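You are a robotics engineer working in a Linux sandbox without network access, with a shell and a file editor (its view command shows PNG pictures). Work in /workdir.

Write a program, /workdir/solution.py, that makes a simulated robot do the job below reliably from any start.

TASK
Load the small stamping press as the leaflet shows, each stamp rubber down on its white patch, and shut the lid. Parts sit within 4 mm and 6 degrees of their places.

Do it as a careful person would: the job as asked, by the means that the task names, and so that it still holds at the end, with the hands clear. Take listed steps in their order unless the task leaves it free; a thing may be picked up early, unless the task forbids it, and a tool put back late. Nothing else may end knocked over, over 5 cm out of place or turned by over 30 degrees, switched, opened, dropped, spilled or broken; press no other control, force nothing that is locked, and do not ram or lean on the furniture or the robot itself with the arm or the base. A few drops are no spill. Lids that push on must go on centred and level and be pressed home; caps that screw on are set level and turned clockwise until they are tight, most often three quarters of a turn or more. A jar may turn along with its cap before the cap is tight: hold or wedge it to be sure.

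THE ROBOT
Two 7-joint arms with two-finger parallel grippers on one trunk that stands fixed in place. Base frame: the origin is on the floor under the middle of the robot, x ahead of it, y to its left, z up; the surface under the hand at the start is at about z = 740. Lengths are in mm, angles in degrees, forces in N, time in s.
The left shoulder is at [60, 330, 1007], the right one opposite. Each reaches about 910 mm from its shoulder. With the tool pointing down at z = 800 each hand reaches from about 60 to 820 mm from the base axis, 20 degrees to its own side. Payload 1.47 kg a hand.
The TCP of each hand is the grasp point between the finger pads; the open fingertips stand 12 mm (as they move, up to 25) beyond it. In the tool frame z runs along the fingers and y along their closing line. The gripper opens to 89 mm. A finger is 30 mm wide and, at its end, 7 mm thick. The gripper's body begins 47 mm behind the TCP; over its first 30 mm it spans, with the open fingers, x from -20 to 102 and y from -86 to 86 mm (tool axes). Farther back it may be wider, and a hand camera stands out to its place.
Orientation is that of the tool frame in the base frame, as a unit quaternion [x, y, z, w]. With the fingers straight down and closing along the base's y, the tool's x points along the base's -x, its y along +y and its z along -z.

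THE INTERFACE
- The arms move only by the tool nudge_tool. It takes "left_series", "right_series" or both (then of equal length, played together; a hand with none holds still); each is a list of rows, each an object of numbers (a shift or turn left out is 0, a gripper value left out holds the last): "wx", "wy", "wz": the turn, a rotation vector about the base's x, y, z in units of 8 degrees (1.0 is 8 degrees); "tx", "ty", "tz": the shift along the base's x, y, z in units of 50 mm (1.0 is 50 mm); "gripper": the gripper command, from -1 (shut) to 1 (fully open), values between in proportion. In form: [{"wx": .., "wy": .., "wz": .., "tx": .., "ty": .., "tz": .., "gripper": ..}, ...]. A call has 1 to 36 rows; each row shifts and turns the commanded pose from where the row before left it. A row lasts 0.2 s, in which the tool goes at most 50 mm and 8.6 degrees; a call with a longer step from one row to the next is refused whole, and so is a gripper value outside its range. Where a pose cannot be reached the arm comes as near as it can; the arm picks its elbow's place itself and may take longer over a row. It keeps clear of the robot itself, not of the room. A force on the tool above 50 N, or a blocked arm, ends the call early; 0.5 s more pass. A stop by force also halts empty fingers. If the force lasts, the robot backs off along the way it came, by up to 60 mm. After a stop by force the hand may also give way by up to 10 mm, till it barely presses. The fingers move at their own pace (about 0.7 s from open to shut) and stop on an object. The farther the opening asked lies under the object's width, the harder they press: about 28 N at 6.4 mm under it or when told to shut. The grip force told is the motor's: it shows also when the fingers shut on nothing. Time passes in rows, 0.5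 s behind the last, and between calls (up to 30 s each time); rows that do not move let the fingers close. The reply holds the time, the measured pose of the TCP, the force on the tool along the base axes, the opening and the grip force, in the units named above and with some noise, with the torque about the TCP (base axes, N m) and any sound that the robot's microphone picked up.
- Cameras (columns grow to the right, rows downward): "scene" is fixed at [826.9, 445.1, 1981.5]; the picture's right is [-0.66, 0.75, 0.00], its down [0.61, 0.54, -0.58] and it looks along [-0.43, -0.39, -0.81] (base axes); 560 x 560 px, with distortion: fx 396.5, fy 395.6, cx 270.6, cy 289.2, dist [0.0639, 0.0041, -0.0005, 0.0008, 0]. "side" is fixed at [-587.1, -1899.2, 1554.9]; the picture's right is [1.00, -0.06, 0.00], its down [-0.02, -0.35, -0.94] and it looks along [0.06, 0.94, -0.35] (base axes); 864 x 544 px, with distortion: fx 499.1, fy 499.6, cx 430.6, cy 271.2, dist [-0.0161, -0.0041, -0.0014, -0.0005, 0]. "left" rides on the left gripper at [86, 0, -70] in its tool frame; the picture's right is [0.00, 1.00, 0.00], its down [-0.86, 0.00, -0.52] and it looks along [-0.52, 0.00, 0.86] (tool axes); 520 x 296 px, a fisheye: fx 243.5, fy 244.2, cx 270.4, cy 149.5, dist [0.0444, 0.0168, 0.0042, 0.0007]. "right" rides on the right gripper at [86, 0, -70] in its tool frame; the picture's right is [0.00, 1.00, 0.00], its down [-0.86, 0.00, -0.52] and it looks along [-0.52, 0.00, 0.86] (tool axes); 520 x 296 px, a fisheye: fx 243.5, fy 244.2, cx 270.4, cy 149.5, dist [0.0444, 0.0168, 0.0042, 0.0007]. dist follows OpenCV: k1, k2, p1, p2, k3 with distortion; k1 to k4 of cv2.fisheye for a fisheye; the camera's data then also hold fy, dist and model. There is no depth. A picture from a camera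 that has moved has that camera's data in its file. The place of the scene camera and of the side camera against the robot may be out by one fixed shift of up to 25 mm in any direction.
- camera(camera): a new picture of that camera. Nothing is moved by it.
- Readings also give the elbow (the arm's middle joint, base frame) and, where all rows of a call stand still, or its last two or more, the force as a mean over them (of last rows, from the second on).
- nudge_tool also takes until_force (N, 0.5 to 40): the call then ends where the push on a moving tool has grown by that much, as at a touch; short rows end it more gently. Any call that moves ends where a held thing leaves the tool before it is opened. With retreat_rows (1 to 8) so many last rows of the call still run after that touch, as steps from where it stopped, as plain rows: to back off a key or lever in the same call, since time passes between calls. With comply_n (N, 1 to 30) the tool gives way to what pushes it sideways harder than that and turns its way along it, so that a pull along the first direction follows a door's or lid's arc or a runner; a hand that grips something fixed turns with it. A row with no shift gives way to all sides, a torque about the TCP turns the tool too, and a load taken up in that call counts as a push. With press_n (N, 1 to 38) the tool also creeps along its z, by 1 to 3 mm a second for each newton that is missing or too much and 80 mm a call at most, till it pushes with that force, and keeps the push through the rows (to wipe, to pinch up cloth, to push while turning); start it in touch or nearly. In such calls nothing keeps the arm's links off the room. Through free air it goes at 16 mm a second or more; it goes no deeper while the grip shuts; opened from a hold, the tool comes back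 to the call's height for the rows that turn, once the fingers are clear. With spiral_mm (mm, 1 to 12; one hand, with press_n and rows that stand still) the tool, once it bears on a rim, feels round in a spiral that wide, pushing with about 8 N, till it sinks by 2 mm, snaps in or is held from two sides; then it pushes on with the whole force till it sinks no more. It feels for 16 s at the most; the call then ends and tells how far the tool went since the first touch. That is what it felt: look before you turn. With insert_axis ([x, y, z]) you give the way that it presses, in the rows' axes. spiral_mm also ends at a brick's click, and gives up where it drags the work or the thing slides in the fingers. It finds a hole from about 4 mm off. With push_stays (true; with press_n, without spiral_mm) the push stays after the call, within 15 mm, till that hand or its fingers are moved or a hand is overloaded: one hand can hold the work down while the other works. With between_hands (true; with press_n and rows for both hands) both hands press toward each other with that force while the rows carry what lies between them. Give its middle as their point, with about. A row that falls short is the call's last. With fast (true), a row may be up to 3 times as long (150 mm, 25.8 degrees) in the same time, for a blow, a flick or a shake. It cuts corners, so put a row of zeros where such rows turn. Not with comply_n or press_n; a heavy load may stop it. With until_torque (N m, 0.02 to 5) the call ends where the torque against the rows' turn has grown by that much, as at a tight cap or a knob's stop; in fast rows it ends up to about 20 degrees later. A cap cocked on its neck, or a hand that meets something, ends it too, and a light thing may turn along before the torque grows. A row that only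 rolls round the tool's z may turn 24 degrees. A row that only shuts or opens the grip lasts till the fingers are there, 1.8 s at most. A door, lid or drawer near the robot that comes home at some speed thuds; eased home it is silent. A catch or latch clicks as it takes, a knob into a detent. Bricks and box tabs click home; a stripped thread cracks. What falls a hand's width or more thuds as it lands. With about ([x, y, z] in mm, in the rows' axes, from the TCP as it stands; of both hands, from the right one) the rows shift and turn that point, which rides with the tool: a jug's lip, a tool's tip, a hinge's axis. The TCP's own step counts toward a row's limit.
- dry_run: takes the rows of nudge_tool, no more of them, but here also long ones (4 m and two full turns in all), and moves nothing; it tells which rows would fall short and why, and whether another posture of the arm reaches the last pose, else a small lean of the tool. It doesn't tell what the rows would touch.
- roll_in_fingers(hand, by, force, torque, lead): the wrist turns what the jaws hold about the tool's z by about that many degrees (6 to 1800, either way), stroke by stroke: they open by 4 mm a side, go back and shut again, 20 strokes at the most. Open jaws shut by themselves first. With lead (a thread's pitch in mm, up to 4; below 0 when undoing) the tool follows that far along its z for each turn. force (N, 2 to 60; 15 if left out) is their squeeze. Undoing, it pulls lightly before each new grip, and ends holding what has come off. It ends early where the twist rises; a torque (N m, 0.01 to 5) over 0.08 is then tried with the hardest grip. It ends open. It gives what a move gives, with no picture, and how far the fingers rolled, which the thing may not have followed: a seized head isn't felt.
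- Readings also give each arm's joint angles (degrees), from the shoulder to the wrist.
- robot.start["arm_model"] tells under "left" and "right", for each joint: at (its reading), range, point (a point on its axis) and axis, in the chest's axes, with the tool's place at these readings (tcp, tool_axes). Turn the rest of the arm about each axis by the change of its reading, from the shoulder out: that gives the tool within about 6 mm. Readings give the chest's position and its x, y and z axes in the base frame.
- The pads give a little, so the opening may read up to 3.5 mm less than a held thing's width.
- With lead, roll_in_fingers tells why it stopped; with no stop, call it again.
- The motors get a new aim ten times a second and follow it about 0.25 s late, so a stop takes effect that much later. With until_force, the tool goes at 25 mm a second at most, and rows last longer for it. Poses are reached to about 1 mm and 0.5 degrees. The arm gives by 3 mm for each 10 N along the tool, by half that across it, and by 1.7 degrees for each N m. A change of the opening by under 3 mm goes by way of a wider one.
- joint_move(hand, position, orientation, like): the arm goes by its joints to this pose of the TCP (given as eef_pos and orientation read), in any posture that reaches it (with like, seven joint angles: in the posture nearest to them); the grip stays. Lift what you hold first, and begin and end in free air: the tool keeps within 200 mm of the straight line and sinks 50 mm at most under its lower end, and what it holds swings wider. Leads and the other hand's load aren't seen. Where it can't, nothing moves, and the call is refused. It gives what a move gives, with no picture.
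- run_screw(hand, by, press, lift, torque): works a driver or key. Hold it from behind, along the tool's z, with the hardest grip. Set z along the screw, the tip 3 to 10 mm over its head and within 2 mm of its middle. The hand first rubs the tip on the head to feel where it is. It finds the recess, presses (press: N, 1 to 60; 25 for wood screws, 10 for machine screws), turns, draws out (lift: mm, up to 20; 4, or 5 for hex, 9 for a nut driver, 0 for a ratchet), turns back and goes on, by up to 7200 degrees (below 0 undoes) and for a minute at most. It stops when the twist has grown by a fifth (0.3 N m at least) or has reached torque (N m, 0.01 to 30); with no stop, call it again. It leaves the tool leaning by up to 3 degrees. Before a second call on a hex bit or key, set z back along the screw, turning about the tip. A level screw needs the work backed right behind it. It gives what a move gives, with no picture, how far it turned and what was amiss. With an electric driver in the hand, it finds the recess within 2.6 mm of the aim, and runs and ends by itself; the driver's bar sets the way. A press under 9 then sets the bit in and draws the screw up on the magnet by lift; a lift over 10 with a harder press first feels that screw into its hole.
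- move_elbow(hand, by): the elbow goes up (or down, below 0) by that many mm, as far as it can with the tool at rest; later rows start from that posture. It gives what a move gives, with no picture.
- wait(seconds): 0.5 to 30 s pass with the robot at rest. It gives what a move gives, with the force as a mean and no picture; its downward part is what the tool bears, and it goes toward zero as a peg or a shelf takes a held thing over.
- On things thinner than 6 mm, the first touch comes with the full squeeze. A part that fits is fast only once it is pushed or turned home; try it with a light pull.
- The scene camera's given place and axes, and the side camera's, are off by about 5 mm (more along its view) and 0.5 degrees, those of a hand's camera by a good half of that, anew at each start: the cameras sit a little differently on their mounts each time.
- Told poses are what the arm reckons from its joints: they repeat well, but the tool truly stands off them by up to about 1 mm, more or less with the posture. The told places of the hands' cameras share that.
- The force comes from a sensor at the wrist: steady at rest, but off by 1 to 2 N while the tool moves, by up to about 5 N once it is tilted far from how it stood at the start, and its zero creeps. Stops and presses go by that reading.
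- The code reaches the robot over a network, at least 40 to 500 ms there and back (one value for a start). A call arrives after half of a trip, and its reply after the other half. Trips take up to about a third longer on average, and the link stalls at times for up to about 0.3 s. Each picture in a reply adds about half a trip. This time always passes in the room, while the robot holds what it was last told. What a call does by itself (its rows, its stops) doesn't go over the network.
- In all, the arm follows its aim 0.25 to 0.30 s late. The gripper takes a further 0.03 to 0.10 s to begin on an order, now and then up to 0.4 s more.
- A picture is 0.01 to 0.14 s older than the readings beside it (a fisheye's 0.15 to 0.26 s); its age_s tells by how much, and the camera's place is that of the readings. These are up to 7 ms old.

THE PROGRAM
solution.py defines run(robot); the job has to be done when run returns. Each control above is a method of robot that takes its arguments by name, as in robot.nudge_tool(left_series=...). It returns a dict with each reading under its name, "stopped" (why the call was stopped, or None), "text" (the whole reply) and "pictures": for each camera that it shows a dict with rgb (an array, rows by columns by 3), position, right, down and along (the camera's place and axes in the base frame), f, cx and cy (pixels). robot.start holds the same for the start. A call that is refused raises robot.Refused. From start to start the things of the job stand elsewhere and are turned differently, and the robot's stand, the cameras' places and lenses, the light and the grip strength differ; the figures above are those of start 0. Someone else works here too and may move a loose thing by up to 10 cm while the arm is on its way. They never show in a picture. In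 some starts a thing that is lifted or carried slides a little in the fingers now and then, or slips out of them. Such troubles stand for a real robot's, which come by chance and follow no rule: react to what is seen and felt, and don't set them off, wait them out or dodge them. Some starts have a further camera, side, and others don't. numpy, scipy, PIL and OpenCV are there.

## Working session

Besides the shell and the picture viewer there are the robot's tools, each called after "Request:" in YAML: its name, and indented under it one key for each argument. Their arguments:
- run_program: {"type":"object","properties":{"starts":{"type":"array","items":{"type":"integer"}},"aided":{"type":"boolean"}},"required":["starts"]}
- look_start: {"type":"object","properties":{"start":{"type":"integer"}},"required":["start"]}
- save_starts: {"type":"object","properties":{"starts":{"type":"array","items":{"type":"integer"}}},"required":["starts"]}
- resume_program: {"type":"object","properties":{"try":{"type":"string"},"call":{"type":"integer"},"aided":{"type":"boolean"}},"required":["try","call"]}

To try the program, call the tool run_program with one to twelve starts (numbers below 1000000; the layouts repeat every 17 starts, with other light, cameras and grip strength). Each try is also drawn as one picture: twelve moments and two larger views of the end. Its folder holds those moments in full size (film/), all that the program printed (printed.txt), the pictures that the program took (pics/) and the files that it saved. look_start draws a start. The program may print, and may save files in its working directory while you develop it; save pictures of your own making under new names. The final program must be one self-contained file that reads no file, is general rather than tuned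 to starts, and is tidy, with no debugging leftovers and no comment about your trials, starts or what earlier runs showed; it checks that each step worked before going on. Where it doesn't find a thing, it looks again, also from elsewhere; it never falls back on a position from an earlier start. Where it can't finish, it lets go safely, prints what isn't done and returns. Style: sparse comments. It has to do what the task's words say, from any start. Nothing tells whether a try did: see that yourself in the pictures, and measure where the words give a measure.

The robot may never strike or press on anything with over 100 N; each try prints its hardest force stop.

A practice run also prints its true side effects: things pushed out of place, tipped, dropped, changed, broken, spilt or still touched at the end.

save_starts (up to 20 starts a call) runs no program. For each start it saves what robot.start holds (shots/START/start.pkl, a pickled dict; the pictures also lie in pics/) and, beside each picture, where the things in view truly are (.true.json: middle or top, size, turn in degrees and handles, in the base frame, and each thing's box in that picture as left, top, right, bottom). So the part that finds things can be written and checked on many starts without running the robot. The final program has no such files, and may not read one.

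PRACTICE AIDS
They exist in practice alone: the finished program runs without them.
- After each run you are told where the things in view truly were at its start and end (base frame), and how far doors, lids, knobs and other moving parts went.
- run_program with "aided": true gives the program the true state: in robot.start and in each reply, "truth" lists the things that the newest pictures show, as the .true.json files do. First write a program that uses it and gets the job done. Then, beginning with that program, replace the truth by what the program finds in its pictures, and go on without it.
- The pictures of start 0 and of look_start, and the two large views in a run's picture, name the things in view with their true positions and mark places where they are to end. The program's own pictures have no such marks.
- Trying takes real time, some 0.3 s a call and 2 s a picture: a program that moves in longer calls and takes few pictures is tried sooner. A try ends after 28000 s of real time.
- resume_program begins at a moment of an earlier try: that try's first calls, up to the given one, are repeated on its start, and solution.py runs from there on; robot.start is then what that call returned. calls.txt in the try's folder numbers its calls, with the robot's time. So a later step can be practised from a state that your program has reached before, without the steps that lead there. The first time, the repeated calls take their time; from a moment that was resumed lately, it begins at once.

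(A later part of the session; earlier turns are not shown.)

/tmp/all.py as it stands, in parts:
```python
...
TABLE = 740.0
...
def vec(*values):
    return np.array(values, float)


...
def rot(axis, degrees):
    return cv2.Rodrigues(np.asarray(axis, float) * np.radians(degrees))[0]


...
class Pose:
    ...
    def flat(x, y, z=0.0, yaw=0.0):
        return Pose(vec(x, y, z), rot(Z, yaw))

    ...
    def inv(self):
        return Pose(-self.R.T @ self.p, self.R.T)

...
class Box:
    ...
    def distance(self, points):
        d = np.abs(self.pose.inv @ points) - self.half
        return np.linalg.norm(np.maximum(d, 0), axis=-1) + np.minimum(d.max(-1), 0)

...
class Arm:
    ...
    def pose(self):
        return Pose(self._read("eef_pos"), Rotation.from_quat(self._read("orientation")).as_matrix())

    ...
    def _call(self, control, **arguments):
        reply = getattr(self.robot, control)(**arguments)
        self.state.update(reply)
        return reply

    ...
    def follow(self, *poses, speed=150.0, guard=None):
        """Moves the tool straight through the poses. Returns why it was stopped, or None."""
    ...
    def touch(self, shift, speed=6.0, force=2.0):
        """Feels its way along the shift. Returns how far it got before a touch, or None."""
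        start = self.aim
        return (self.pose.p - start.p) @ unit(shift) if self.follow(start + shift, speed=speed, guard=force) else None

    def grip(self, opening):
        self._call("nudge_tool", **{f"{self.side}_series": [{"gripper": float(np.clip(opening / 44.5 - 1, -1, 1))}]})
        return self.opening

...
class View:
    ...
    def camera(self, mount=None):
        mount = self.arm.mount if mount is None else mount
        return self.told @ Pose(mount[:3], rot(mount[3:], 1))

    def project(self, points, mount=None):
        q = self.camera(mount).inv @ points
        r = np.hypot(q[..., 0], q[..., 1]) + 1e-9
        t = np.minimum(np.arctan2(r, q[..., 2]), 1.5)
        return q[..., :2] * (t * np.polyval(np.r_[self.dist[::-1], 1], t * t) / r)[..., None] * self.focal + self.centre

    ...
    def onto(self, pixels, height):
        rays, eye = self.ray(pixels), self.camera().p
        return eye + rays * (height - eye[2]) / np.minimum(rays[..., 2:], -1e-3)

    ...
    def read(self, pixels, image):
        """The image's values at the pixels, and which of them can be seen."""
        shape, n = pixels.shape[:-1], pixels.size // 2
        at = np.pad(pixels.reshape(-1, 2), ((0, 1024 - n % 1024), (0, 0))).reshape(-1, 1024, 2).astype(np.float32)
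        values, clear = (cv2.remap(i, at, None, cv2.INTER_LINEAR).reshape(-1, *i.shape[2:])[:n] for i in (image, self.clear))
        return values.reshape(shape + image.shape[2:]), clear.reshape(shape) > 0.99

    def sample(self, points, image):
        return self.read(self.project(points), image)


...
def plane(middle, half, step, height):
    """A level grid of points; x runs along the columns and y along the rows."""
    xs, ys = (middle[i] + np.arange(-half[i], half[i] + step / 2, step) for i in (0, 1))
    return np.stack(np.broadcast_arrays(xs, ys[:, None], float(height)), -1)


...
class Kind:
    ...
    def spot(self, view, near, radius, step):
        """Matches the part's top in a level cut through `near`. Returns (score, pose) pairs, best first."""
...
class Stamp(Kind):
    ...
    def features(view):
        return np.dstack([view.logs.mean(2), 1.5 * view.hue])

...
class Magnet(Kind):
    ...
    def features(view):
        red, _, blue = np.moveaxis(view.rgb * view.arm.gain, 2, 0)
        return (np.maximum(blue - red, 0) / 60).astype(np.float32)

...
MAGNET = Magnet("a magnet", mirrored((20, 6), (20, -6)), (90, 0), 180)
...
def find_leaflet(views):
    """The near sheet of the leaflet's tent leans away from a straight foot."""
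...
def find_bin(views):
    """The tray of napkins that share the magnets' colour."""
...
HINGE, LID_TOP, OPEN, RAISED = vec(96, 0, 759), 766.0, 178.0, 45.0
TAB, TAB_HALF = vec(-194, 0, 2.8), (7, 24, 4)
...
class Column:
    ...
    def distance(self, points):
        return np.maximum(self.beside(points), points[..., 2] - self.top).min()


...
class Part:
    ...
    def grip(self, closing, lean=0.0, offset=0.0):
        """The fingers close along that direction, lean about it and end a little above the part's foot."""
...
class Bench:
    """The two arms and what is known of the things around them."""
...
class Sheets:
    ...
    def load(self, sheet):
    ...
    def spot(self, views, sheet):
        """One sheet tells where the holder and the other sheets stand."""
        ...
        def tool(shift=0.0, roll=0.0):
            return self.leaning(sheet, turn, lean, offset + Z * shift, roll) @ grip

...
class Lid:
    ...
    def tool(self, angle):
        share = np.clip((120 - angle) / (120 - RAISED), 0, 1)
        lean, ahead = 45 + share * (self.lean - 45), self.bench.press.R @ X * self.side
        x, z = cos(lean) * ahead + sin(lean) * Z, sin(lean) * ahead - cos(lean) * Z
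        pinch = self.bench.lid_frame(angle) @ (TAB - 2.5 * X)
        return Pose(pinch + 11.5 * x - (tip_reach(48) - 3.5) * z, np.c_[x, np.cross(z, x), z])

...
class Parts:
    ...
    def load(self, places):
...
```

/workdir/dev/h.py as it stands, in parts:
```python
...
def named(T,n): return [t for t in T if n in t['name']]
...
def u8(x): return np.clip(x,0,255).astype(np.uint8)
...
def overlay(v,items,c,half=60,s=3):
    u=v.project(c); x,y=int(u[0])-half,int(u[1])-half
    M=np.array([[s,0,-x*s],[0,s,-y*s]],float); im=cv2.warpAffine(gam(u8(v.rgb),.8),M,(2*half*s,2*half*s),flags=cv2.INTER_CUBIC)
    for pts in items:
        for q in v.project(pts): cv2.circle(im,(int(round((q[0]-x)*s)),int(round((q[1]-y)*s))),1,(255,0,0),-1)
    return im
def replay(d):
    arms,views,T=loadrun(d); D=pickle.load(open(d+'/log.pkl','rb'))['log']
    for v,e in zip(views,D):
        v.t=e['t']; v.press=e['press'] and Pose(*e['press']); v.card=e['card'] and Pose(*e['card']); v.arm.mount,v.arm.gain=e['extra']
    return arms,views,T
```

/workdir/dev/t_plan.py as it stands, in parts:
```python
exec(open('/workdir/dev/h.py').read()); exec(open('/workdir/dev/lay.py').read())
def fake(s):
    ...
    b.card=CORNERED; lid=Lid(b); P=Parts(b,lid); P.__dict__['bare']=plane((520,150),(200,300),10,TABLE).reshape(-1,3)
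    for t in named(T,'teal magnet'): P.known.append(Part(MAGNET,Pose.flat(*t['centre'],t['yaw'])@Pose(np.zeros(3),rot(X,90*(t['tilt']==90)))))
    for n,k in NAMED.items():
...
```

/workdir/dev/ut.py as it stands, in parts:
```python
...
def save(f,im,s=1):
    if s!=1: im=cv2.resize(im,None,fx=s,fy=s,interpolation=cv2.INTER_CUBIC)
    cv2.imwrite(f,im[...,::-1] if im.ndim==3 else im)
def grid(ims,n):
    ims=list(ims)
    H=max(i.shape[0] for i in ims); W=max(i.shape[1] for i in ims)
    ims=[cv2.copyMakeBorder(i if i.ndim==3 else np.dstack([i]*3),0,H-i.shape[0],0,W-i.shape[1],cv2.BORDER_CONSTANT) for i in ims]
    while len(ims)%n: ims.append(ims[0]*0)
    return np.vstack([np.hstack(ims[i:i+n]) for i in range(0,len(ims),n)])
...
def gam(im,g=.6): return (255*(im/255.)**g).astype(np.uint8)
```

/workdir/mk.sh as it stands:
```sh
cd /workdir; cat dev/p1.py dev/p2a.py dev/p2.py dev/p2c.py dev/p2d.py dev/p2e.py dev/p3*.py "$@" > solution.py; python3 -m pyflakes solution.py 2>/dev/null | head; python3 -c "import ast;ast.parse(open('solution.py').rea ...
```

View /workdir/v/a.png

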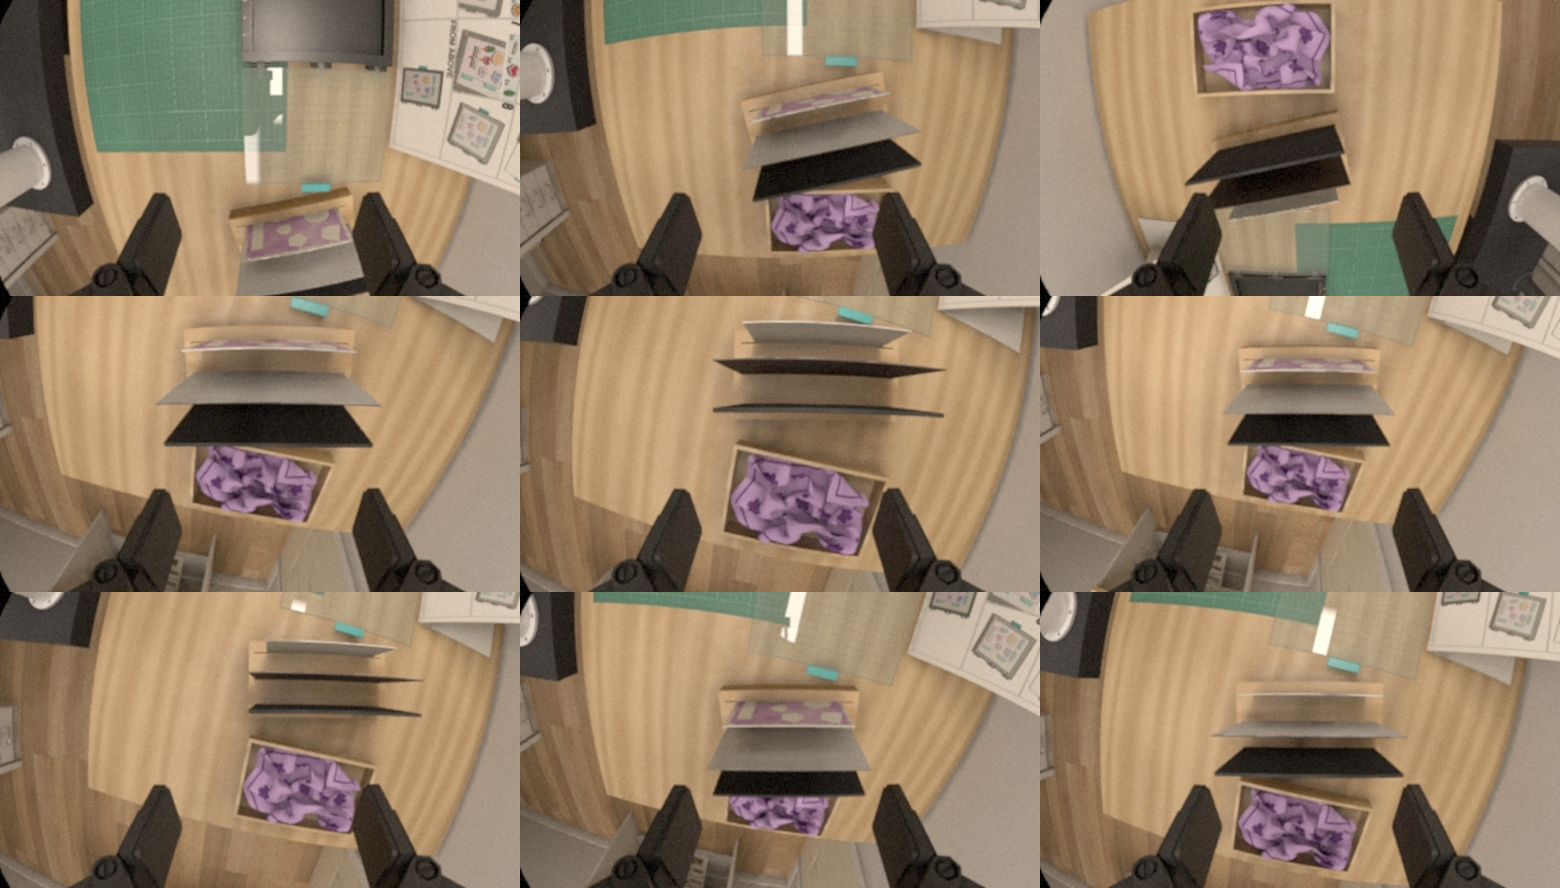

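```bash
cd /workdir && awk '$1>=470 && $1<770' runs/022_start48/trace.txt | grep -v " track \| refit " | cut -c1-200 | head -70; grep -n "held\|miss\|lost" runs/022_start48/trace.txt | head -8 | cut -c1-250
```

```text
479 down 1.4 12 21 0.00  l o21.2
481 held  l o12.0
487 STOP nudge_tool stopped in row 17 (left hand): the held thing left the tool; the commanded pose is now the measured one
487 lost stopped in row 17 (left hand): the held thing left  l o0.0 |teal m [ 43.2  55.2 756. ] y-176 t90
490 miss a magnet slipped from the fingers 
495 inspect a magnet [453.  -34.4 756. ] 111 [-0.  1.  0.] 1.0  l o0.0
510 down -0.37 40 45.0 3.1  l o44.9
512 held  l o40.4
526 put [ 0.1  0.5 -0.7]  l o40.4 |teal m hand[-10.    0.5  21.1] y88 t35
539 inspect a magnet [346.9 -95.5 743.9] 87 [0. 0. 1.] 1.0  l o45.2
550 down -0.09 12 21 0.00  l o21.2
552 held  l o12.0 |teal m hand[-0.4 -0.3 24.6] y0 t0
557 hover True  l o12.0 |teal m hand[-0.1  0.4 24.2] y-1 t0
564 put [0.2 0.4 0.1]  l o12.0 |teal m hand[-1.  -0.5 24.8] y0 t0
569 sits a magnet 0.93 0.07 0.00 -0.81 
576 inspect a magnet [551.8 287.  751.1] 13 [-0.  0.  1.] 1.0  l o17.2
589 down 0.49 12 21 0.00  l o21.2
591 held  l o12.0 |teal m hand[ 0.1 -0.3 24.2] y0 t0
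597 hover True  l o12.0 |teal m hand[ 0.3  0.2 23.8] y-0 t0
604 put [-0.3  0.1 -0.3]  l o12.0 |teal m hand[-40.9  33.5  24.3] y-90 t0 |teal m hand[ 0.4 -0.1 24.4] y-1 t0 |teal m hand[-41.9  89.5  24.2] y89 t0 |magnet hand[29.4 46.1 28.4] y89 t0
608 sits a magnet 0.80 0.02 0.00 -1.2 
616 inspect a magnet None  l o17.2
622 inspect a magnet None  l o17.2
630 inspect a magnet None  l o17.2
635 around [573.3 171.2] [('magne', 0.51, 369.0, -22.0), ('e dai', 0.91, 696.0, 362.0), ('magne', 0.6, 372.0, 224.0), ('e sta', 0.93, 696.0, 234.0), ('e gre', 0.9, 628.0, 250.0), ('e lea', 0.88, 628.0
647 inspect a magnet None  l o17.2
655 inspect a magnet None  l o17.2
661 inspect a magnet None  l o17.2
668 inspect a magnet None  l o17.2
674 inspect a magnet None  l o17.2
682 inspect a magnet None  l o17.2
687 around [518.3 -60.5] [('e dai', 0.91, 696.0, 362.0), ('e sta', 0.93, 696.0, 234.0), ('e gre', 0.9, 628.0, 250.0), ('e lea', 0.88, 628.0, 372.0), ('e hea', 0.94, 628.0, 323.0), ('magne', 0.57, 541.
703 inspect a magnet None  r o49.7
709 inspect a magnet None  r o49.7
715 inspect a magnet None  r o49.7
722 inspect a magnet None  r o49.7
728 inspect a magnet None  r o49.7
734 inspect a magnet None  r o49.7
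741 inspect a magnet None  r o49.7
747 inspect a magnet None  r o49.7
754 inspect a magnet None  r o49.7
757 around [620. 220.] [('e dai', 0.91, 696.0, 362.0), ('e sta', 0.93, 696.0, 234.0), ('e gre', 0.9, 628.0, 250.0), ('e lea', 0.88, 628.0, 372.0), ('e hea', 0.94, 628.0, 323.0), ('e sta', 0.57, 490.0,
15:184 STOP nudge_tool stopped in row 1 (right hand): the held thing left the tool; the commanded pose is now the measured one
16:184 out stopped in row 1 (right hand): the held thing left  r o0.0 |magnet hand[ -0.9  -0.6 102.9] y-90 t91
17:184 miss the grid sheet slipped from the fingers  r o0.0
48:373 held  l o12.0
58:414 miss the fingers got no hold of a magnet 
62:440 held  l o12.0
67:481 held  l o12.0
68:487 STOP nudge_tool stopped in row 17 (left hand): the held thing left the tool; the commanded pose is now the measured one
```

```bash
cd /workdir && tail -12 runs/022_start48/calls.txt; cat > /tmp/a.py <<'E'
exec(open('/workdir/dev/h.py').read())
arms,views,T=replay('runs/022_start48')
vs=views[-7:]+[v for v in views if 790<v.t<805][:2]
print([(v.tag,round(v.t),v.arm.side,v.tool.p.round().tolist(),v.opening) for v in vs])
print([(t['centre'],t['yaw']) for t in named(T,'leaflet')])
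save('v/a.png',grid([gam(u8(v.rgb),.75) for v in vs],3))
E
python3 /tmp/a.py
```

```text
698 1051.1 s joint_move
699 1052.2 s wait
700 1052.3 s camera
701 1063.0 s joint_move
702 1064.1 s wait
703 1064.2 s camera
704 1066.0 s nudge_tool
705 1067.2 s wait
706 1067.3 s camera
707 1068.7 s joint_move
708 1072.0 s nudge_tool
709 1072.2 s camera
[('close_views', 1025, 'left', [382.0, 258.0, 823.0], 20.8), ('close_views', 1032, 'left', [374.0, 214.0, 823.0], 20.8), ('close_views', 1035, 'left', [458.0, 245.0, 823.0], 20.8), ('look_over', 1042, 'left', [421.0, 275.0, 934.0], 20.8), ('look_over', 1052, 'left', [725.0, 58.0, 934.0], 20.8), ('close_views', 1064, 'left', [824.0, 92.0, 832.0], 22.0), ('close_views', 1067, 'left', [812.0, 170.0, 810.0], 22.4), ('close_views', 790, 'left', [442.0, 198.0, 823.0], 17.2), ('close_views', 795, 'left', [456.0, 240.0, 823.0], 17.2)]
[([857.0, 45.0, 873.0], -91.0), ([904.0, 39.0, 873.0], -90.0), ([904.0, 67.0, 873.0], -90.0)]
```

View /workdir/v/a.png

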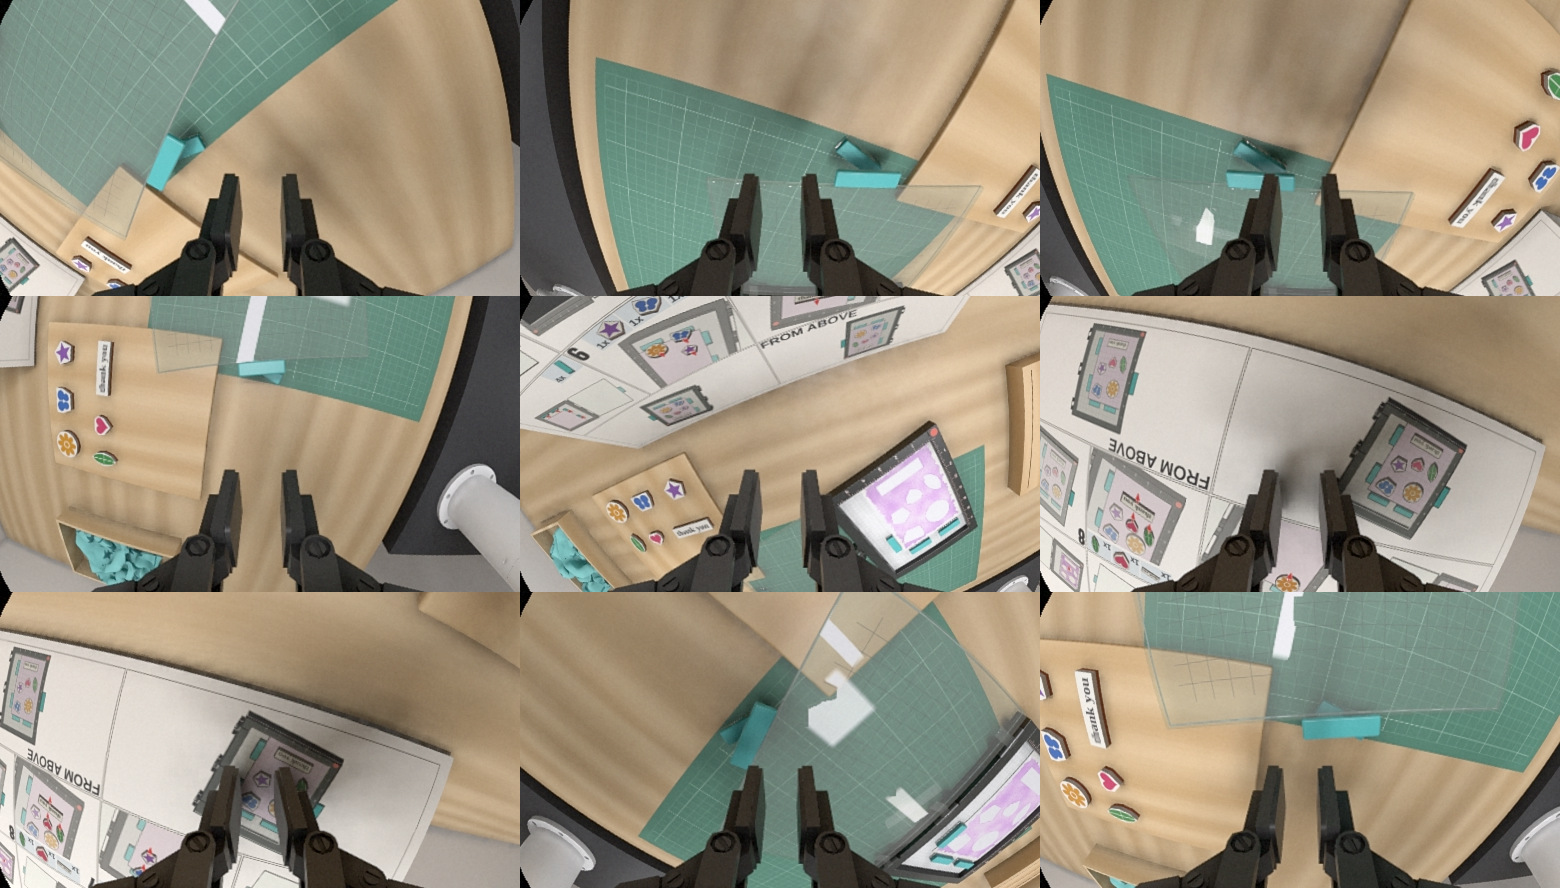

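```bash
cd /workdir && cat > /tmp/a.py <<'E'
exec(open('/workdir/dev/h.py').read())
rows=[]
for d in sorted(glob.glob('runs/022_*'))+['runs/019_start37','runs/019_start17']:
    arms,views,T=replay(d)
    lf=find_leaflet([v for v in views if v.tag=='survey']); bn=find_bin([v for v in views if v.tag=='survey'])
    press=[v.press for v in views if v.press][-1]
    tab=Box(press@Pose(HINGE,rot(Y,OPEN))@Pose.flat(*TAB),TAB_HALF)
    for v in [v for v in views if (v.tag=='survey' and v.arm.side=='left' and v.t>1) or (v.tag=='look_over' and v.t>340)][:14]:
        near=np.r_[v.onto(v.centre,TABLE)[:2],TABLE+8]
        mags=[vec(*t['centre']) for t in named(v.truth or [],'teal magnet')]
        f=MAGNET.features(v)
        for sc,p in MAGNET.spot(v,near,320 if v.tag=='survey' else 260,1.75)[:8]:
            ray=np.linspace(p.p+4*Z,v.camera().p,150)
            why='leaf' if lf.distance(ray).min()<0 else 'bin' if bn and bn.distance(ray).min()<0 else 'tab' if tab.distance(ray).min()<3 else ''
            d0=min([np.linalg.norm((v.onto(v.project(m+3*Z),TABLE+12)-p.p)[:2]) for m in mags]+[999])
            a=v.sample(p@plane((0,0),(14,2),2,4),f)[0].mean()
            rows.append((d0<12,why,sc,a,d[-2:],v.tag,p.p[:2].round().tolist()))
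for true in (True,False):
    r=[x for x in rows if x[0]==true]
    print(true,len(r),{w:sum(x[1]==w for x in r) for w in ('leaf','bin','tab','')})
    r=[x for x in r if not x[1]]
    print(' score',np.percentile([x[2] for x in r],[0,5,10,25,50,75,90,95,100]),' amp',np.percentile([x[3] for x in r],[0,5,10,25,50,75,90,95,100]))
print([(x[4],round(x[2],2),round(float(x[3]),2),x[6]) for x in rows if not x[0] and not x[1] and (x[2]>0.65 or x[3]>0.6)])
print([(x[4],round(x[2],2),round(float(x[3]),2),x[6]) for x in rows if x[0] and not x[1] and (x[2]<0.65 or x[3]<0.6)])
E
python3 /tmp/a.py
```

```text
True 200 {'leaf': 0, 'bin': 0, 'tab': 9, '': 191}
 score [0.52 0.63 0.73 0.89 0.91 0.93 0.95 0.95 0.97]  amp [0.46 0.66 0.84 1.07 1.25 1.38 1.53 1.62 1.93]
False 247 {'leaf': 13, 'bin': 50, 'tab': 22, '': 162}
 score [0.5  0.5  0.51 0.51 0.53 0.57 0.6  0.69 0.94]  amp [0.17 0.19 0.21 0.25 0.32 0.43 1.27 1.33 1.51]
[('36', 0.5, 1.21, [700.0, 300.0]), ('36', 0.68, 0.28, [562.0, 52.0]), ('36', 0.69, 0.3, [561.0, 52.0]), ('36', 0.5, 1.1, [697.0, 299.0]), ('36', 0.68, 0.29, [562.0, 53.0]), ('36', 0.53, 1.23, [570.0, -33.0]), ('41', 0.51, 1.33, [701.0, 352.0]), ('41', 0.51, 1.27, [702.0, 348.0]), ('41', 0.53, 1.24, [700.0, 352.0]), ('41', 0.51, 1.27, [700.0, 345.0]), ('44', 0.51, 1.11, [700.0, 351.0]), ('44', 0.51, 1.12, [701.0, 348.0]), ('44', 0.5, 1.2, [701.0, 350.0]), ('44', 0.65, 1.17, [372.0, -104.0]), ('44', 0.52, 1.19, [362.0, 17.0]), ('44', 0.52, 1.16, [362.0, 17.0]), ('44', 0.72, 1.28, [381.0, -102.0]), ('48', 0.7, 0.24, [573.0, 171.0]), ('48', 0.53, 1.46, [701.0, 299.0]), ('48', 0.53, 1.33, [701.0, 297.0]), ('48', 0.53, 1.42, [701.0, 300.0]), ('48', 0.51, 0.71, [413.0, 230.0]), ('48', 0.53, 1.51, [701.0, 300.0]), ('48', 0.5, 0.71, [415.0, 229.0]), ('49', 0.6, 0.92, [693.0,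 197.0]), ('49', 0.53, 1.31, [521.0, -142.0]), ('49', 0.52, 1.48, [519.0, -139.0]), ('49', 0.51, 1.17, [525.0, -150.0]), ('49', 0.94, 1.18, [540.0, -109.0]), ('49', 0.93, 1.29, [491.0, -137.0]), ('49', 0.93, 1.16, [631.0, -123.0]), ('49', 0.92, 1.33, [482.0, -195.0]), ('49', 0.52, 1.14, [519.0, -141.0]), ('49', 0.51, 0.93, [526.0, -137.0]), ('37', 0.52, 1.27, [700.0, 302.0]), ('37', 0.52, 1.26, [703.0, 299.0]), ('37', 0.53, 1.36, [461.0, -41.0]), ('37', 0.5, 1.1, [473.0, -47.0]), ('37', 0.53, 1.4, [462.0, -44.0]), ('37', 0.72, 1.41, [562.0, -113.0]), ('37', 0.72, 1.42, [569.0, -108.0])]
[('36', 0.65, 1.3, [715.0, 425.0]), ('39', 0.76, 0.49, [807.0, 163.0]), ('41', 0.62, 0.92, [458.0, 100.0]), ('41', 0.67, 0.58, [450.0, 77.0]), ('41', 0.59, 0.93, [590.0, -103.0]), ('44', 0.84, 0.46, [325.0, -34.0]), ('44', 0.59, 1.04, [338.0, 31.0]), ('44', 0.59, 0.93, [339.0, 27.0]), ('48', 0.64, 0.98, [467.0, -30.0]), ('49', 0.75, 0.47, [466.0, 243.0]), ('49', 0.64, 1.2, [482.0, -193.0]), ('49', 0.54, 0.86, [494.0, -135.0]), ('49', 0.62, 1.2, [482.0, -192.0]), ('49', 0.52, 0.67, [488.0, -135.0]), ('49', 0.52, 0.66, [624.0, -124.0]), ('37', 0.52, 0.95, [454.0, -4.0]), ('37', 0.53, 0.89, [455.0, -2.0]), ('37', 0.88, 0.57, [452.0, -10.0])]
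```

```bash
cd /workdir && awk '$1>=340' runs/022_start41/trace.txt | grep -v " track \| refit \| around \| known \| down \| tab " | cut -c1-190 | sed 's/ stamp//; s/the //' | head -120
```

```text
361 inspect a magnet [384.4 362.9 743.2] 0 [-0.  0.  1.] 1.0  l o88.8
378 miss fingers got no hold of a magnet 
384 inspect a magnet None  l o20.8
391 inspect a magnet None  l o20.8
397 inspect a magnet None  l o20.8
414 inspect a magnet [525.6 260.4 751.3] 10 [-0.  0.  1.] 1.0  l o20.8
431 held  l o12.0 |heart  hand[-108.1   92.9   57.3] y80 t180 |teal m hand[179.4  84.5 -11.9] y-10 t0
438 hover True  l o12.0 |teal m hand[ 7.8  0.3 26.3] y0 t0
445 put [-0.2 -0.4 -0.1]  l o12.0 |teal m hand[ 7.1  0.1 26.8] y-0 t0
450 sits a magnet 3.4 -0.12 0.00 -1.9 
459 inspect a magnet [ 643.7 -111.7  753. ] -9 [-0. -0.  1.] 1.0  l o16.8
459 sits a magnet 0.63 0.22 -0.25 -1.6 
467 inspect a magnet [450.1 225.2 744.3] 91 [ 0. -0.  1.] 1.0  l o16.8
481 held  l o12.0
488 hover True  l o12.0 |teal m hand[-0.5  0.8 24.2] y0 t0
496 put [ 0.1 -0.1  0.3]  l o12.0 |teal m hand[-0.6 -0.1 25. ] y-0 t0 |lilac  hand[ 28.5 -87.5  28.3] y-0 t0
500 sits a magnet 0.67 0.13 0.00 -1.5 
508 inspect a magnet [451.8  85.5 744.6] 56 [ 0. -0.  1.] 1.0  l o17.2
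554 swing 45.0 None [ 0.3 -0.9 -1.2]  r o48.0 |teal m [ 10.6  70.  753. ] y0 t0 |thick  [ -0.5  -0.6 746. ] y0 t0
571 inspect a magnet [452.   85.1 744. ] 56 [ 0.1 -0.   1. ] 0.98  l o17.2
586 held  l o12.0 |small  [  3.5  -0.  749. ] y0 t0
597 put [ 0.  -0.1 -0.1]  l o12.0 |teal m hand[-0.   0.1 24.3] y0 t0
605 inspect a magnet None  l o17.2
611 inspect a magnet None  l o17.2
617 inspect a magnet None  l o17.2
640 swing 178.0 None [-0.4 -0.5  0. ]  r o48.0
666 inspect a magnet [474.4 164.8 744.3] 56 [ 0. -0.  1.] 1.0  l o17.2
680 held  l o12.0 |teal m hand[-0.3  0.2 23.9] y0 t0
685 hover True  l o12.0 |teal m hand[-0.5  0.1 23.5] y-0 t0
693 put [-0.1 -0.1 -0.7]  l o12.0 |teal m hand[-0.3  0.6 24. ] y-0 t0 |magnet hand[-26.9 -45.8  28.1] y90 t0
698 sits a magnet 0.84 0.02 0.00 -0.88 
714 inspect a magnet None  l o16.8
720 inspect a magnet None  l o16.8
726 inspect a magnet None  l o16.8
735 inspect a magnet None  l o16.8
741 inspect a magnet None  l o16.8
748 inspect a magnet None  l o16.8
755 inspect a magnet None  l o16.8
761 inspect a magnet None  l o16.8
769 inspect a magnet None  l o16.8
775 inspect a magnet None  l o16.8
782 inspect a magnet None  l o16.8
789 inspect a magnet None  l o16.8
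818 inspect a magnet [336.8 313.8 742.8] 0 [-0.  0.  1.] 1.0  l o16.8
839 held  r o12.0
846 hover True  r o12.0 |teal m hand[ 0.5  0.4 24.7] y-0 t0
854 put [ 0.9 -0.   0.3]  r o12.0 |teal m hand[ 0.4 -0.4 25. ] y-0 t0
859 sits a magnet 0.76 0.18 0.00 -0.70 
862 sits a magnet 0.79 -0.00 -0.25 -0.75 
862 sits a magnet 1.8 -1.6 0.00 0.81 
867 inspect a magnet [ 589.1 -103.4  752.7] 172 [0. 0. 1.] 0.98  r o17.2
867 sits a magnet 0.72 0.44 -0.61 -0.94 
867 sits a magnet 2.0 -1.6 0.00 0.72 
874 inspect a magnet [562.6 -54.3 752.6] 81 [0. 0. 1.] 1.0  r o17.2
874 sits a magnet 1.9 0.17 -0.72 -0.20 
874 sits a magnet 1.9 0.40 0.00 0.41 
880 inspect a magnet [576.4  32.9 753. ] 82 [0.1 0.  1. ] 1.0  r o17.2
880 sits a magnet 1.6 0.66 -0.29 0.33 
885 card [-17.2 -17.1  -0. ] 0.02  r o17.2
896 inspect star [695.  284.5 752.8] 54 [0. 0. 1.] 1.0  l o16.8
912 held  l o28.8 |star r hand[-0.2 -2.9 21.4] y36 t179
916 STOP nudge_tool stopped in row 15 (left hand): held thing left the tool; the commanded pose is now the measured one
916 lost stopped in row 15 (left hand): held thing left  l o0.0 |star r [ -10.2 -169.2  744. ] y-21 t180
920 miss star slipped from the fingers 
925 inspect star None  l o0.0
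931 inspect star None  l o0.0
939 inspect star None  l o0.0
956 inspect star [647.1 130.2 744.6] 42 [0. 0. 1.] 1.0  l o0.0
971 held  l o28.8 |star r hand[ 0.1  0.8 21.1] y0 t180
977 hover True  l o28.8 |star r hand[ 1.1 -0.1 19.4] y-0 t180
986 put [ 0.4  0.5 -1.8]  l o28.8 |star r hand[ 0.4 -0.7 19.7] y-0 t180
990 sits star 0.75 0.13 0.00 0  |star r [ 14.7 -13.4 754. ] y108 t180
996 inspect butterfly None  l o33.5
1002 inspect butterfly [694.8 348.7 752.9] -90 [0. 0. 1.] 1.0  l o33.5
1016 held  l o26.0
1023 hover True  l o26.0 |butter hand[ 0.1 -0.2 25.1] y-0 t180
1031 put [-0.3  0.4  1.5]  l o26.0 |butter hand[ 0.2 -0.3 25.1] y-0 t180 |lilac  hand[ 15.4 -60.4  29. ] y15 t0
1035 sits butterfly 0.89 0.13 0.00 0  |butter [ 12.7  37.9 754. ] y165 t180 |teal m [ 12.   74.2 753. ] y0 t0 |teal m [ 45.6  27.9 753. ] y-90 t0 |magnet [  0.2   1.5 749. ] y0 t0
1041 inspect daisy [695.1 412.6 752.7] 0 [-0.  0.  1.] 1.0  l o30.8
1056 held  l o40.0 |daisy  hand[-8.4  0.5 21. ] y-30 t178
1063 hover True  l o40.0 |daisy  hand[-8.7 -0.6 21.6] y-30 t177
1071 put [ 0.  -0.3 -0.4]  l o40.0 |daisy  hand[-8.4 -0.4 21.2] y-30 t177
1076 sits daisy 0.44 0.37 0.00 0  |daisy  [-40.   25.5 754. ] y91 t180
1082 inspect greeting None  l o44.8
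1088 inspect greeting [628.1 298.7 752.8] -90 [0. 0. 1.] 0.97  l o44.8
1102 held  l o18.0
1108 hover True  l o18.0 |greeti hand[-1.   0.8 22.5] y-0 t180
1114 put [-0.4 -0.1 -0.9]  l o18.0 |greeti hand[-0.7  0.3 22.9] y-0 t180
1119 sits greeting 1.4 0.13 0.00 0 
1126 inspect leaf [627.9 420.7 752.6] 90 [0. 0. 1.] 0.97  l o22.8
1140 held  l o19.2 |leaf r hand[ 1.1 -0.1 21.8] y-76 t180
1146 lost None  l o0.0 |leaf r [-41.8 -72.  762. ] y11 t180
1147 miss leaf slipped from the fingers 
1154 inspect leaf None  l o0.0
1160 inspect leaf None  l o0.0
1167 inspect leaf None  l o0.0
1178 inspect leaf [664.   29.9 763.9] 2 [-0. -0.  1.] 0.93  l o0.0
1193 held  l o19.2 |butter hand[-77.2 -94.2  32.1] y50 t180
1201 hover True  l o19.2 |leaf r hand[ 0.3  0.5 23.8] y77 t180
1209 put [ 0.1  0.3 -0.1]  l o19.2 |leaf r hand[ 0.2  0.6 23.7] y76 t180
1214 sits leaf 0.82 -0.21 0.00 0 
1221 inspect heart None  l o24.5
1227 inspect heart [627.3 372.7 752.7] -90 [0. 0. 1.] 1.0  l o24.5
1240 held  l o24.8 |heart  hand[-0.9 -0.2 21.7] y-0 t179
1247 hover True  l o24.8 |heart  hand[-0.5  0.  22.3] y-0 t179
1254 put [-0.   0.3 -1.4]  l o24.8 |leaf r hand[33.8  1.6 22.2] y20 t180 |heart  hand[-0.9 -0.1 22.3] y-0 t180
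1258 sits heart 1.1 0.13 0.00 0 
1261 sits a magnet 0.55 0.35 -0.25 -0.87 
1261 sits a magnet 2.6 0.46 -0.61 -3.8 
1261 sits a magnet 1.4 -1.1 -0.72 0.02 
1261 sits a magnet 1.5 1.4 -0.29 -0.11 
1261 sits star 0.82 -0.18 0.00 0 
1261 sits butterfly 0.94 0.14 0.00 0 
1261 sits daisy 0.42 0.23 0.00 0 
1261 sits greeting 1.3 0.00 0.00 0 
1261 sits leaf 1.3 -0.47 0.00 0 
1261 sits heart 1.2 -0.17 0.00 0 
1308 swing 0.00 None [-0.5 -0.1  0.9]  l o48.0 |teal m [-43.3  71.6 753. ] y0 t0
END fo0.7 gr1.5 li1.5 te1.5 te3.9 te0.7 te2.0 st1.6 bu0.7 da1.3 gr2.3 le1.5 he1.5 lid[-0.2]
```

```bash
cd /workdir && awk '$2>=1020 && $2<=1036' runs/022_start41/calls.txt; cat dev/e7.py | head -40; cat > /tmp/a.py <<'E'
exec(open('/workdir/dev/h.py').read())
arms,views,T=replay('runs/022_start41')
vs=[v for v in views if 985<v.t<992 or 1022<v.t<1036]
print([(v.tag,v.t) for v in vs])
ims=[overlay(v,[],v.press@v.card@vec(29,75,755),70,3) for v in vs]
save('v/a.png',grid(ims,3))
E
python3 /tmp/a.py
```

```text
671 1021.7 s nudge_tool
672 1022.8 s wait
673 1022.9 s camera
674 1024.2 s nudge_tool
675 1025.0 s nudge_tool
676 1025.8 s nudge_tool
677 1026.6 s nudge_tool
678 1028.2 s nudge_tool
679 1030.6 s nudge_tool
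680 1031.6 s nudge_tool
681 1033.0 s nudge_tool
682 1034.1 s nudge_tool
683 1035.2 s wait
684 1035.2 s camera
import pickle
np.set_printoptions(suppress=True,precision=2,linewidth=200)
def run(robot):
    st=pickle.load(open('/workdir/shots/0/start.pkl','rb')); st.update(robot.start); st.pop('pictures',None)
    robot.start=st
    b=Bench(robot); a=b.left
    def show(tag):
        T=a.state.get('truth') or []
        o=''
        for t in T:
            if 'size' in t and any(k in t['name'] for k in ('lilac','magnetic','foam','teal','stamping press')) and np.linalg.norm(vec(*t['centre'])-a.pose.p)<140:
                o+=f" |{t['name'][:5]} {[int(c) for c in t['centre']]} t{t['tilt']}"
        print(tag,f"z{a.pose.p[2]:.1f} o{a.opening} F{a.force}",o)
    def wait(): a._call('wait',seconds=0.6)
    show('start'); print(a.state.get('stopped'))
    r=a.follow(a.aim+Z*8,speed=20,guard=15); show('lift'); print(r); print(a.state['text'][:600]); a.look()
[('fill', 990.3), ('shift', 1022.8), ('fill', 1035.2)]
```

View /workdir/v/a.png

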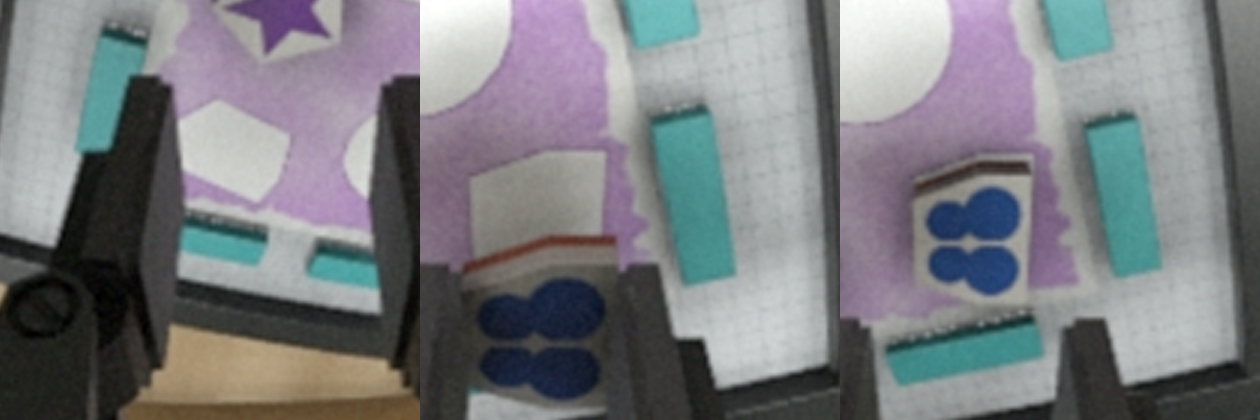

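```bash
cd /workdir && cat > dev/e8.py <<'E'
import pickle
np.set_printoptions(suppress=True,precision=2,linewidth=200)
def run(robot):
    st=pickle.load(open('/workdir/shots/0/start.pkl','rb')); st.update(robot.start); st.pop('pictures',None)
    robot.start=st
    b=Bench(robot); a=b.left; P=Pose.flat(608,-34.5,0,171)@Pose.flat(-3.5,0)
    def show(tag):
        a._call('camera',camera='left')
        T=a.state.get('truth') or []
        o=''
        for t in T:
            if 'size' in t and any(k in t['name'] for k in ('lilac','magnetic','teal','butter')) and np.linalg.norm(vec(*t['centre'])-a.pose.p)<75:
                o+=f" |{t['name'][:5]} {(P.inv@vec(*t['centre'])).round(1)} y{t['yaw']}"
        print(tag,f"{(P.inv@a.pose.p).round(1)} o{a.opening} F{a.force}",o)
    show('start')
    a.touch(-Z*11,speed=4); show('touch')
    a.grip(a.opening+5); show('open')
    a.follow(a.aim+Z*12,speed=20); show('up')
E
sh mk.sh dev/e8.py
```

```text
(no output)
```

Request:
resume_program:
  try: "022_start41"
  call: 678
  aided: true

```text
start 41: the program ran to its end; ended at 1034 s after 7 calls; force stops 0; side effects: none; picture: runs/023_start41/film.png
truly, at the start (base frame, mm): small stamping press middle [608.0, -35.0, 749.0], turned 171.0 degrees; daisy rubber stamp middle [695.0, 412.0, 752.0], turned 90.0 degrees; butterfly rubber stamp middle [695.0, 348.0, 752.0], turned 90.0 degrees; star rubber stamp middle [697.0, 284.0, 752.0], turned 90.0 degrees; leaf rubber stamp middle [628.0, 420.0, 752.0], turned 90.0 degrees; heart rubber stamp middle [628.0, 372.0, 752.0], turned 90.0 degrees; greeting rubber stamp middle [628.0, 298.0, 752.0], turned 90.0 degrees; teal magnet middle [525.0, 260.0, 752.0], turned -170.0 degrees; teal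 magnet middle [384.0, 363.0, 744.0], turned -1.0 degrees; teal magnet middle [450.0, 225.0, 744.0], turned 91.0 degrees; teal magnet middle [452.0, 85.0, 744.0], turned 56.0 degrees; lilac card panel middle [598.0, -253.0, 803.0], turned -77.0 degrees; magnetic grid sheet middle [606.0, -292.0, 820.0], turned -77.0 degrees; thick foam pad middle [615.0, -331.0, 820.0], turned 103.0 degrees; small press lid middle [421.0, -5.0, 760.0], turned to 178.0 degrees (shut 0.0, open 178.0); stamp board middle [610.0, 350.0, 744.0], turned -90.0 degrees
truly, at the end (base frame, mm): small stamping press middle [608.0, -34.0, 749.0], turned 171.0 degrees; daisy rubber stamp middle [695.0, 412.0, 752.0], turned 90.0 degrees; butterfly rubber stamp middle [593.0, -70.0, 754.0], turned -24.0 degrees; star rubber stamp middle [599.0, -19.0, 754.0], turned -81.0 degrees; leaf rubber stamp middle [628.0, 420.0, 752.0], turned 90.0 degrees; heart rubber stamp middle [627.0, 372.0, 752.0], turned 90.0 degrees; greeting rubber stamp middle [628.0, 298.0, 752.0], turned 90.0 degrees; teal magnet middle [644.0, -112.0, 753.0], turned 171.0 degrees; teal magnet middle [576.0, 33.0, 753.0], turned 81.0 degrees; teal magnet middle [588.0, -105.0, 753.0], turned 171.0 degrees; teal magnet middle [562.0, -54.0, 753.0], turned 81.0 degrees; lilac card panel middle [632.0, -21.0, 750.0], turned 171.0 degrees; magnetic grid sheet middle [612.0, -36.0, 749.0], turned 171.0 degrees; thick foam pad middle [612.0, -35.0, 746.0], turned 171.0 degrees; small press lid middle [421.0, -5.0, 760.0], turned to 178.0 degrees (shut 0.0, open 178.0); sheet holder middle [606.0, -292.0, 756.0], turned -77.0 degrees
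truly, parts that move: small press lid turns from 0 (shut) to 178 (open) degrees: 178 at the start, 44.5 to 178 on the way, 178 at the end
start [ 12.3  36.6 783.5] o26.0 F[-1.  0.  1.]  |butte [ 12.8  37.4 759. ] y-24.0 |teal  [-44.2  70.9 753. ] y171.0 |teal  [ 11.6  70.6 753. ] y171.0 |teal  [ 45.9  26.5 753. ] y81.0 |lilac [-18.1 -17.1 750. ] y171.0 |magne [ -0.7   0.9 749. ] y171.0
touch [ 12.  37. 779.] o26.0 F[-1.   0.   1.5]  |butte [ 11.8  37.3 754. ] y-24.0 |teal  [-44.2  70.9 753. ] y171.0 |teal  [ 11.6  70.6 753. ] y171.0 |teal  [ 45.9  26.5 753. ] y81.0 |lilac [-18.1 -17.1 750. ] y171.0 |magne [ -0.7   0.9 749. ] y171.0
open [ 12.  37. 779.] o30.8 F[-0.8 -0.1  1.2]  |butte [ 12.8  37.4 754. ] y-24.0 |teal  [-44.2  70.9 753. ] y171.0 |teal  [ 12.2  72.8 753. ] y171.0 |teal  [ 45.9  26.5 753. ] y81.0 |lilac [-18.1 -17.1 750. ] y171.0 |magne [ -0.7   0.9 749. ] y171.0
up [ 12.3  36.  790.2] o30.8 F[-0.9 -0.2  1.1]  |butte [ 12.8  37.4 754. ] y-24.0 |teal  [ 12.2  72.8 753. ] y171.0 |teal  [ 45.9  26.5 753. ] y81.0 |lilac [-18.1 -17.1 750. ] y171.0 |magne [ -0.7   0.9 749. ] y171.0
```

```bash
cd /workdir && python3 - <<'E'
s=open('dev/e8.py').read()
s=s[:s.index("    show('start')")]+'''    a.touch(-Z*11,speed=4); show('touch')
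    for o in (29.3,33.5,37.5,43):
        t=a.state['t']; a.grip(o); show(f"open {o} {a.state['t']-t:.1f}s")
'''
s=s.replace("('lilac','magnetic','teal','butter')","('teal',)").replace('<75','<48')
open('dev/e8.py','w').write(s)
E
sh mk.sh dev/e8.py
```

```text
(no output)
```

Request:
resume_program:
  try: "022_start41"
  call: 678
  aided: true

```text
start 41: the program ran to its end; ended at 1035 s after 10 calls; force stops 0; side effects: wp magnet2 is still touched; picture: runs/024_start41/film.png
truly, at the start (base frame, mm): small stamping press middle [608.0, -35.0, 749.0], turned 171.0 degrees; daisy rubber stamp middle [695.0, 412.0, 752.0], turned 90.0 degrees; butterfly rubber stamp middle [695.0, 348.0, 752.0], turned 90.0 degrees; star rubber stamp middle [697.0, 284.0, 752.0], turned 90.0 degrees; leaf rubber stamp middle [628.0, 420.0, 752.0], turned 90.0 degrees; heart rubber stamp middle [628.0, 372.0, 752.0], turned 90.0 degrees; greeting rubber stamp middle [628.0, 298.0, 752.0], turned 90.0 degrees; teal magnet middle [525.0, 260.0, 752.0], turned -170.0 degrees; teal magnet middle [384.0, 363.0, 744.0], turned -1.0 degrees; teal magnet middle [450.0, 225.0, 744.0], turned 91.0 degrees; teal magnet middle [452.0, 85.0, 744.0], turned 56.0 degrees; lilac card panel middle [598.0, -253.0, 803.0], turned -77.0 degrees; magnetic grid sheet middle [606.0, -292.0, 820.0], turned -77.0 degrees; thick foam pad middle [615.0, -331.0, 820.0], turned 103.0 degrees; small press lid middle [421.0, -5.0, 760.0], turned to 178.0 degrees (shut 0.0, open 178.0); stamp board middle [610.0, 350.0, 744.0], turned -90.0 degrees
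truly, at the end (base frame, mm): small stamping press middle [608.0, -34.0, 749.0], turned 171.0 degrees; daisy rubber stamp middle [695.0, 412.0, 752.0], turned 90.0 degrees; butterfly rubber stamp middle [593.0, -70.0, 754.0], turned -24.0 degrees; star rubber stamp middle [599.0, -19.0, 754.0], turned -81.0 degrees; leaf rubber stamp middle [628.0, 420.0, 752.0], turned 90.0 degrees; heart rubber stamp middle [627.0, 372.0, 752.0], turned 90.0 degrees; greeting rubber stamp middle [628.0, 298.0, 752.0], turned 90.0 degrees; teal magnet middle [644.0, -112.0, 753.0], turned 172.0 degrees; teal magnet middle [576.0, 33.0, 753.0], turned 81.0 degrees; teal magnet middle [588.0, -106.0, 753.0], turned 171.0 degrees; teal magnet middle [562.0, -55.0, 753.0], turned 81.0 degrees; lilac card panel middle [631.0, -21.0, 750.0], turned 171.0 degrees; magnetic grid sheet middle [612.0, -36.0, 749.0], turned 171.0 degrees; thick foam pad middle [612.0, -35.0, 746.0], turned 171.0 degrees; small press lid middle [421.0, -5.0, 760.0], turned to 178.0 degrees (shut 0.0, open 178.0); sheet holder middle [606.0, -292.0, 756.0], turned -77.0 degrees
truly, parts that move: small press lid turns from 0 (shut) to 178 (open) degrees: 178 at the start, 178 to 178 on the way, 178 at the end
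touch [ 11.8  36.4 779.2] o26.0 F[-0.9  0.3  1.6]  |teal  [ 11.6  70.6 753. ] y171.0 |teal  [ 45.9  26.5 753. ] y81.0
open 29.3 1.4s [ 11.9  36.8 779.2] o28.8 F[-0.8 -0.1  1.1]  |teal  [ 12.2  72.8 753. ] y171.0 |teal  [ 45.9  26.5 753. ] y81.0
open 33.5 1.1s [ 11.8  36.7 779.2] o32.8 F[-0.9  0.   1.1]  |teal  [ 12.2  72.8 753. ] y171.0 |teal  [ 45.9  26.5 753. ] y81.0
open 37.5 1.0s [ 11.8  36.7 779.2] o36.8 F[-0.8  0.   1.1]  |teal  [ 12.2  72.8 753. ] y171.0 |teal  [ 45.9  26.5 753. ] y81.0
open 43 1.2s [ 11.3  36.5 780.5] o42.8 F[-0.4  0.6  3.6]  |teal  [ 12.1  73.7 753. ] y171.0 |teal  [ 45.7  27.4 753. ] y81.0
```

```bash
cd /workdir && awk '$2>=1012 && $2<=1020' runs/022_start41/calls.txt; cat > dev/e8.py <<'E'
import pickle
np.set_printoptions(suppress=True,precision=2,linewidth=200)
def run(robot):
    st=pickle.load(open('/workdir/shots/0/start.pkl','rb')); st.update(robot.start); st.pop('pictures',None)
    robot.start=st
    b=Bench(robot); a=b.left
    def heart():
        a._call('camera',camera='left'); h=[t for t in a.state['truth'] if 'heart' in t['name']]
        if not h: a._call('camera',camera='scene'); h=[t for t in a.state['truth'] if 'heart' in t['name']]
        return h[0]['centre'][0]
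    def rows(os,move=0.0):
        a._call('nudge_tool',left_series=[dict(gripper=float(np.clip(o/44.5-1,-1,1)),tz=move/50) for o in os])
    w=a.opening
    a.follow(a.aim+Z*0.5,speed=20); a.follow(a.aim+Y*23,speed=20); a.follow(a.aim+-X*30,speed=20)
    V=dict(A=lambda:rows([w+5]),B=lambda:rows([w+8]),C=lambda:(rows([w-3.5]),rows([w+5])),
           D=lambda:rows(w+vec(-8,-6,-4,-2,0,1,2,3,4),0.01),E=lambda:rows([w+4],0.01),F=lambda:rows([w+2],0.01),
           G=lambda:rows([w+3.6]),H=lambda:rows(w+vec(-4,0,4),0.01),I=lambda:rows(w+vec(-4,4)),J=lambda:rows([w+5]))
    for k,f in V.items():
        a.follow(a.aim+-X*8,speed=10); h=heart(); t=a.state['t']; x=a.pose.p[0]
        f(); t=a.state['t']-t; o=a.opening
        print(k,f'gap {x-h-12.5-13-7:.1f} pushed {h-heart():.0f} opened {(o-w)/2:.1f} {t:.1f}s'); a.grip(0)
E
sh mk.sh dev/e8.py
```

```text
667 1014.1 s nudge_tool
668 1014.9 s nudge_tool
669 1015.9 s nudge_tool
670 1017.1 s nudge_tool
```

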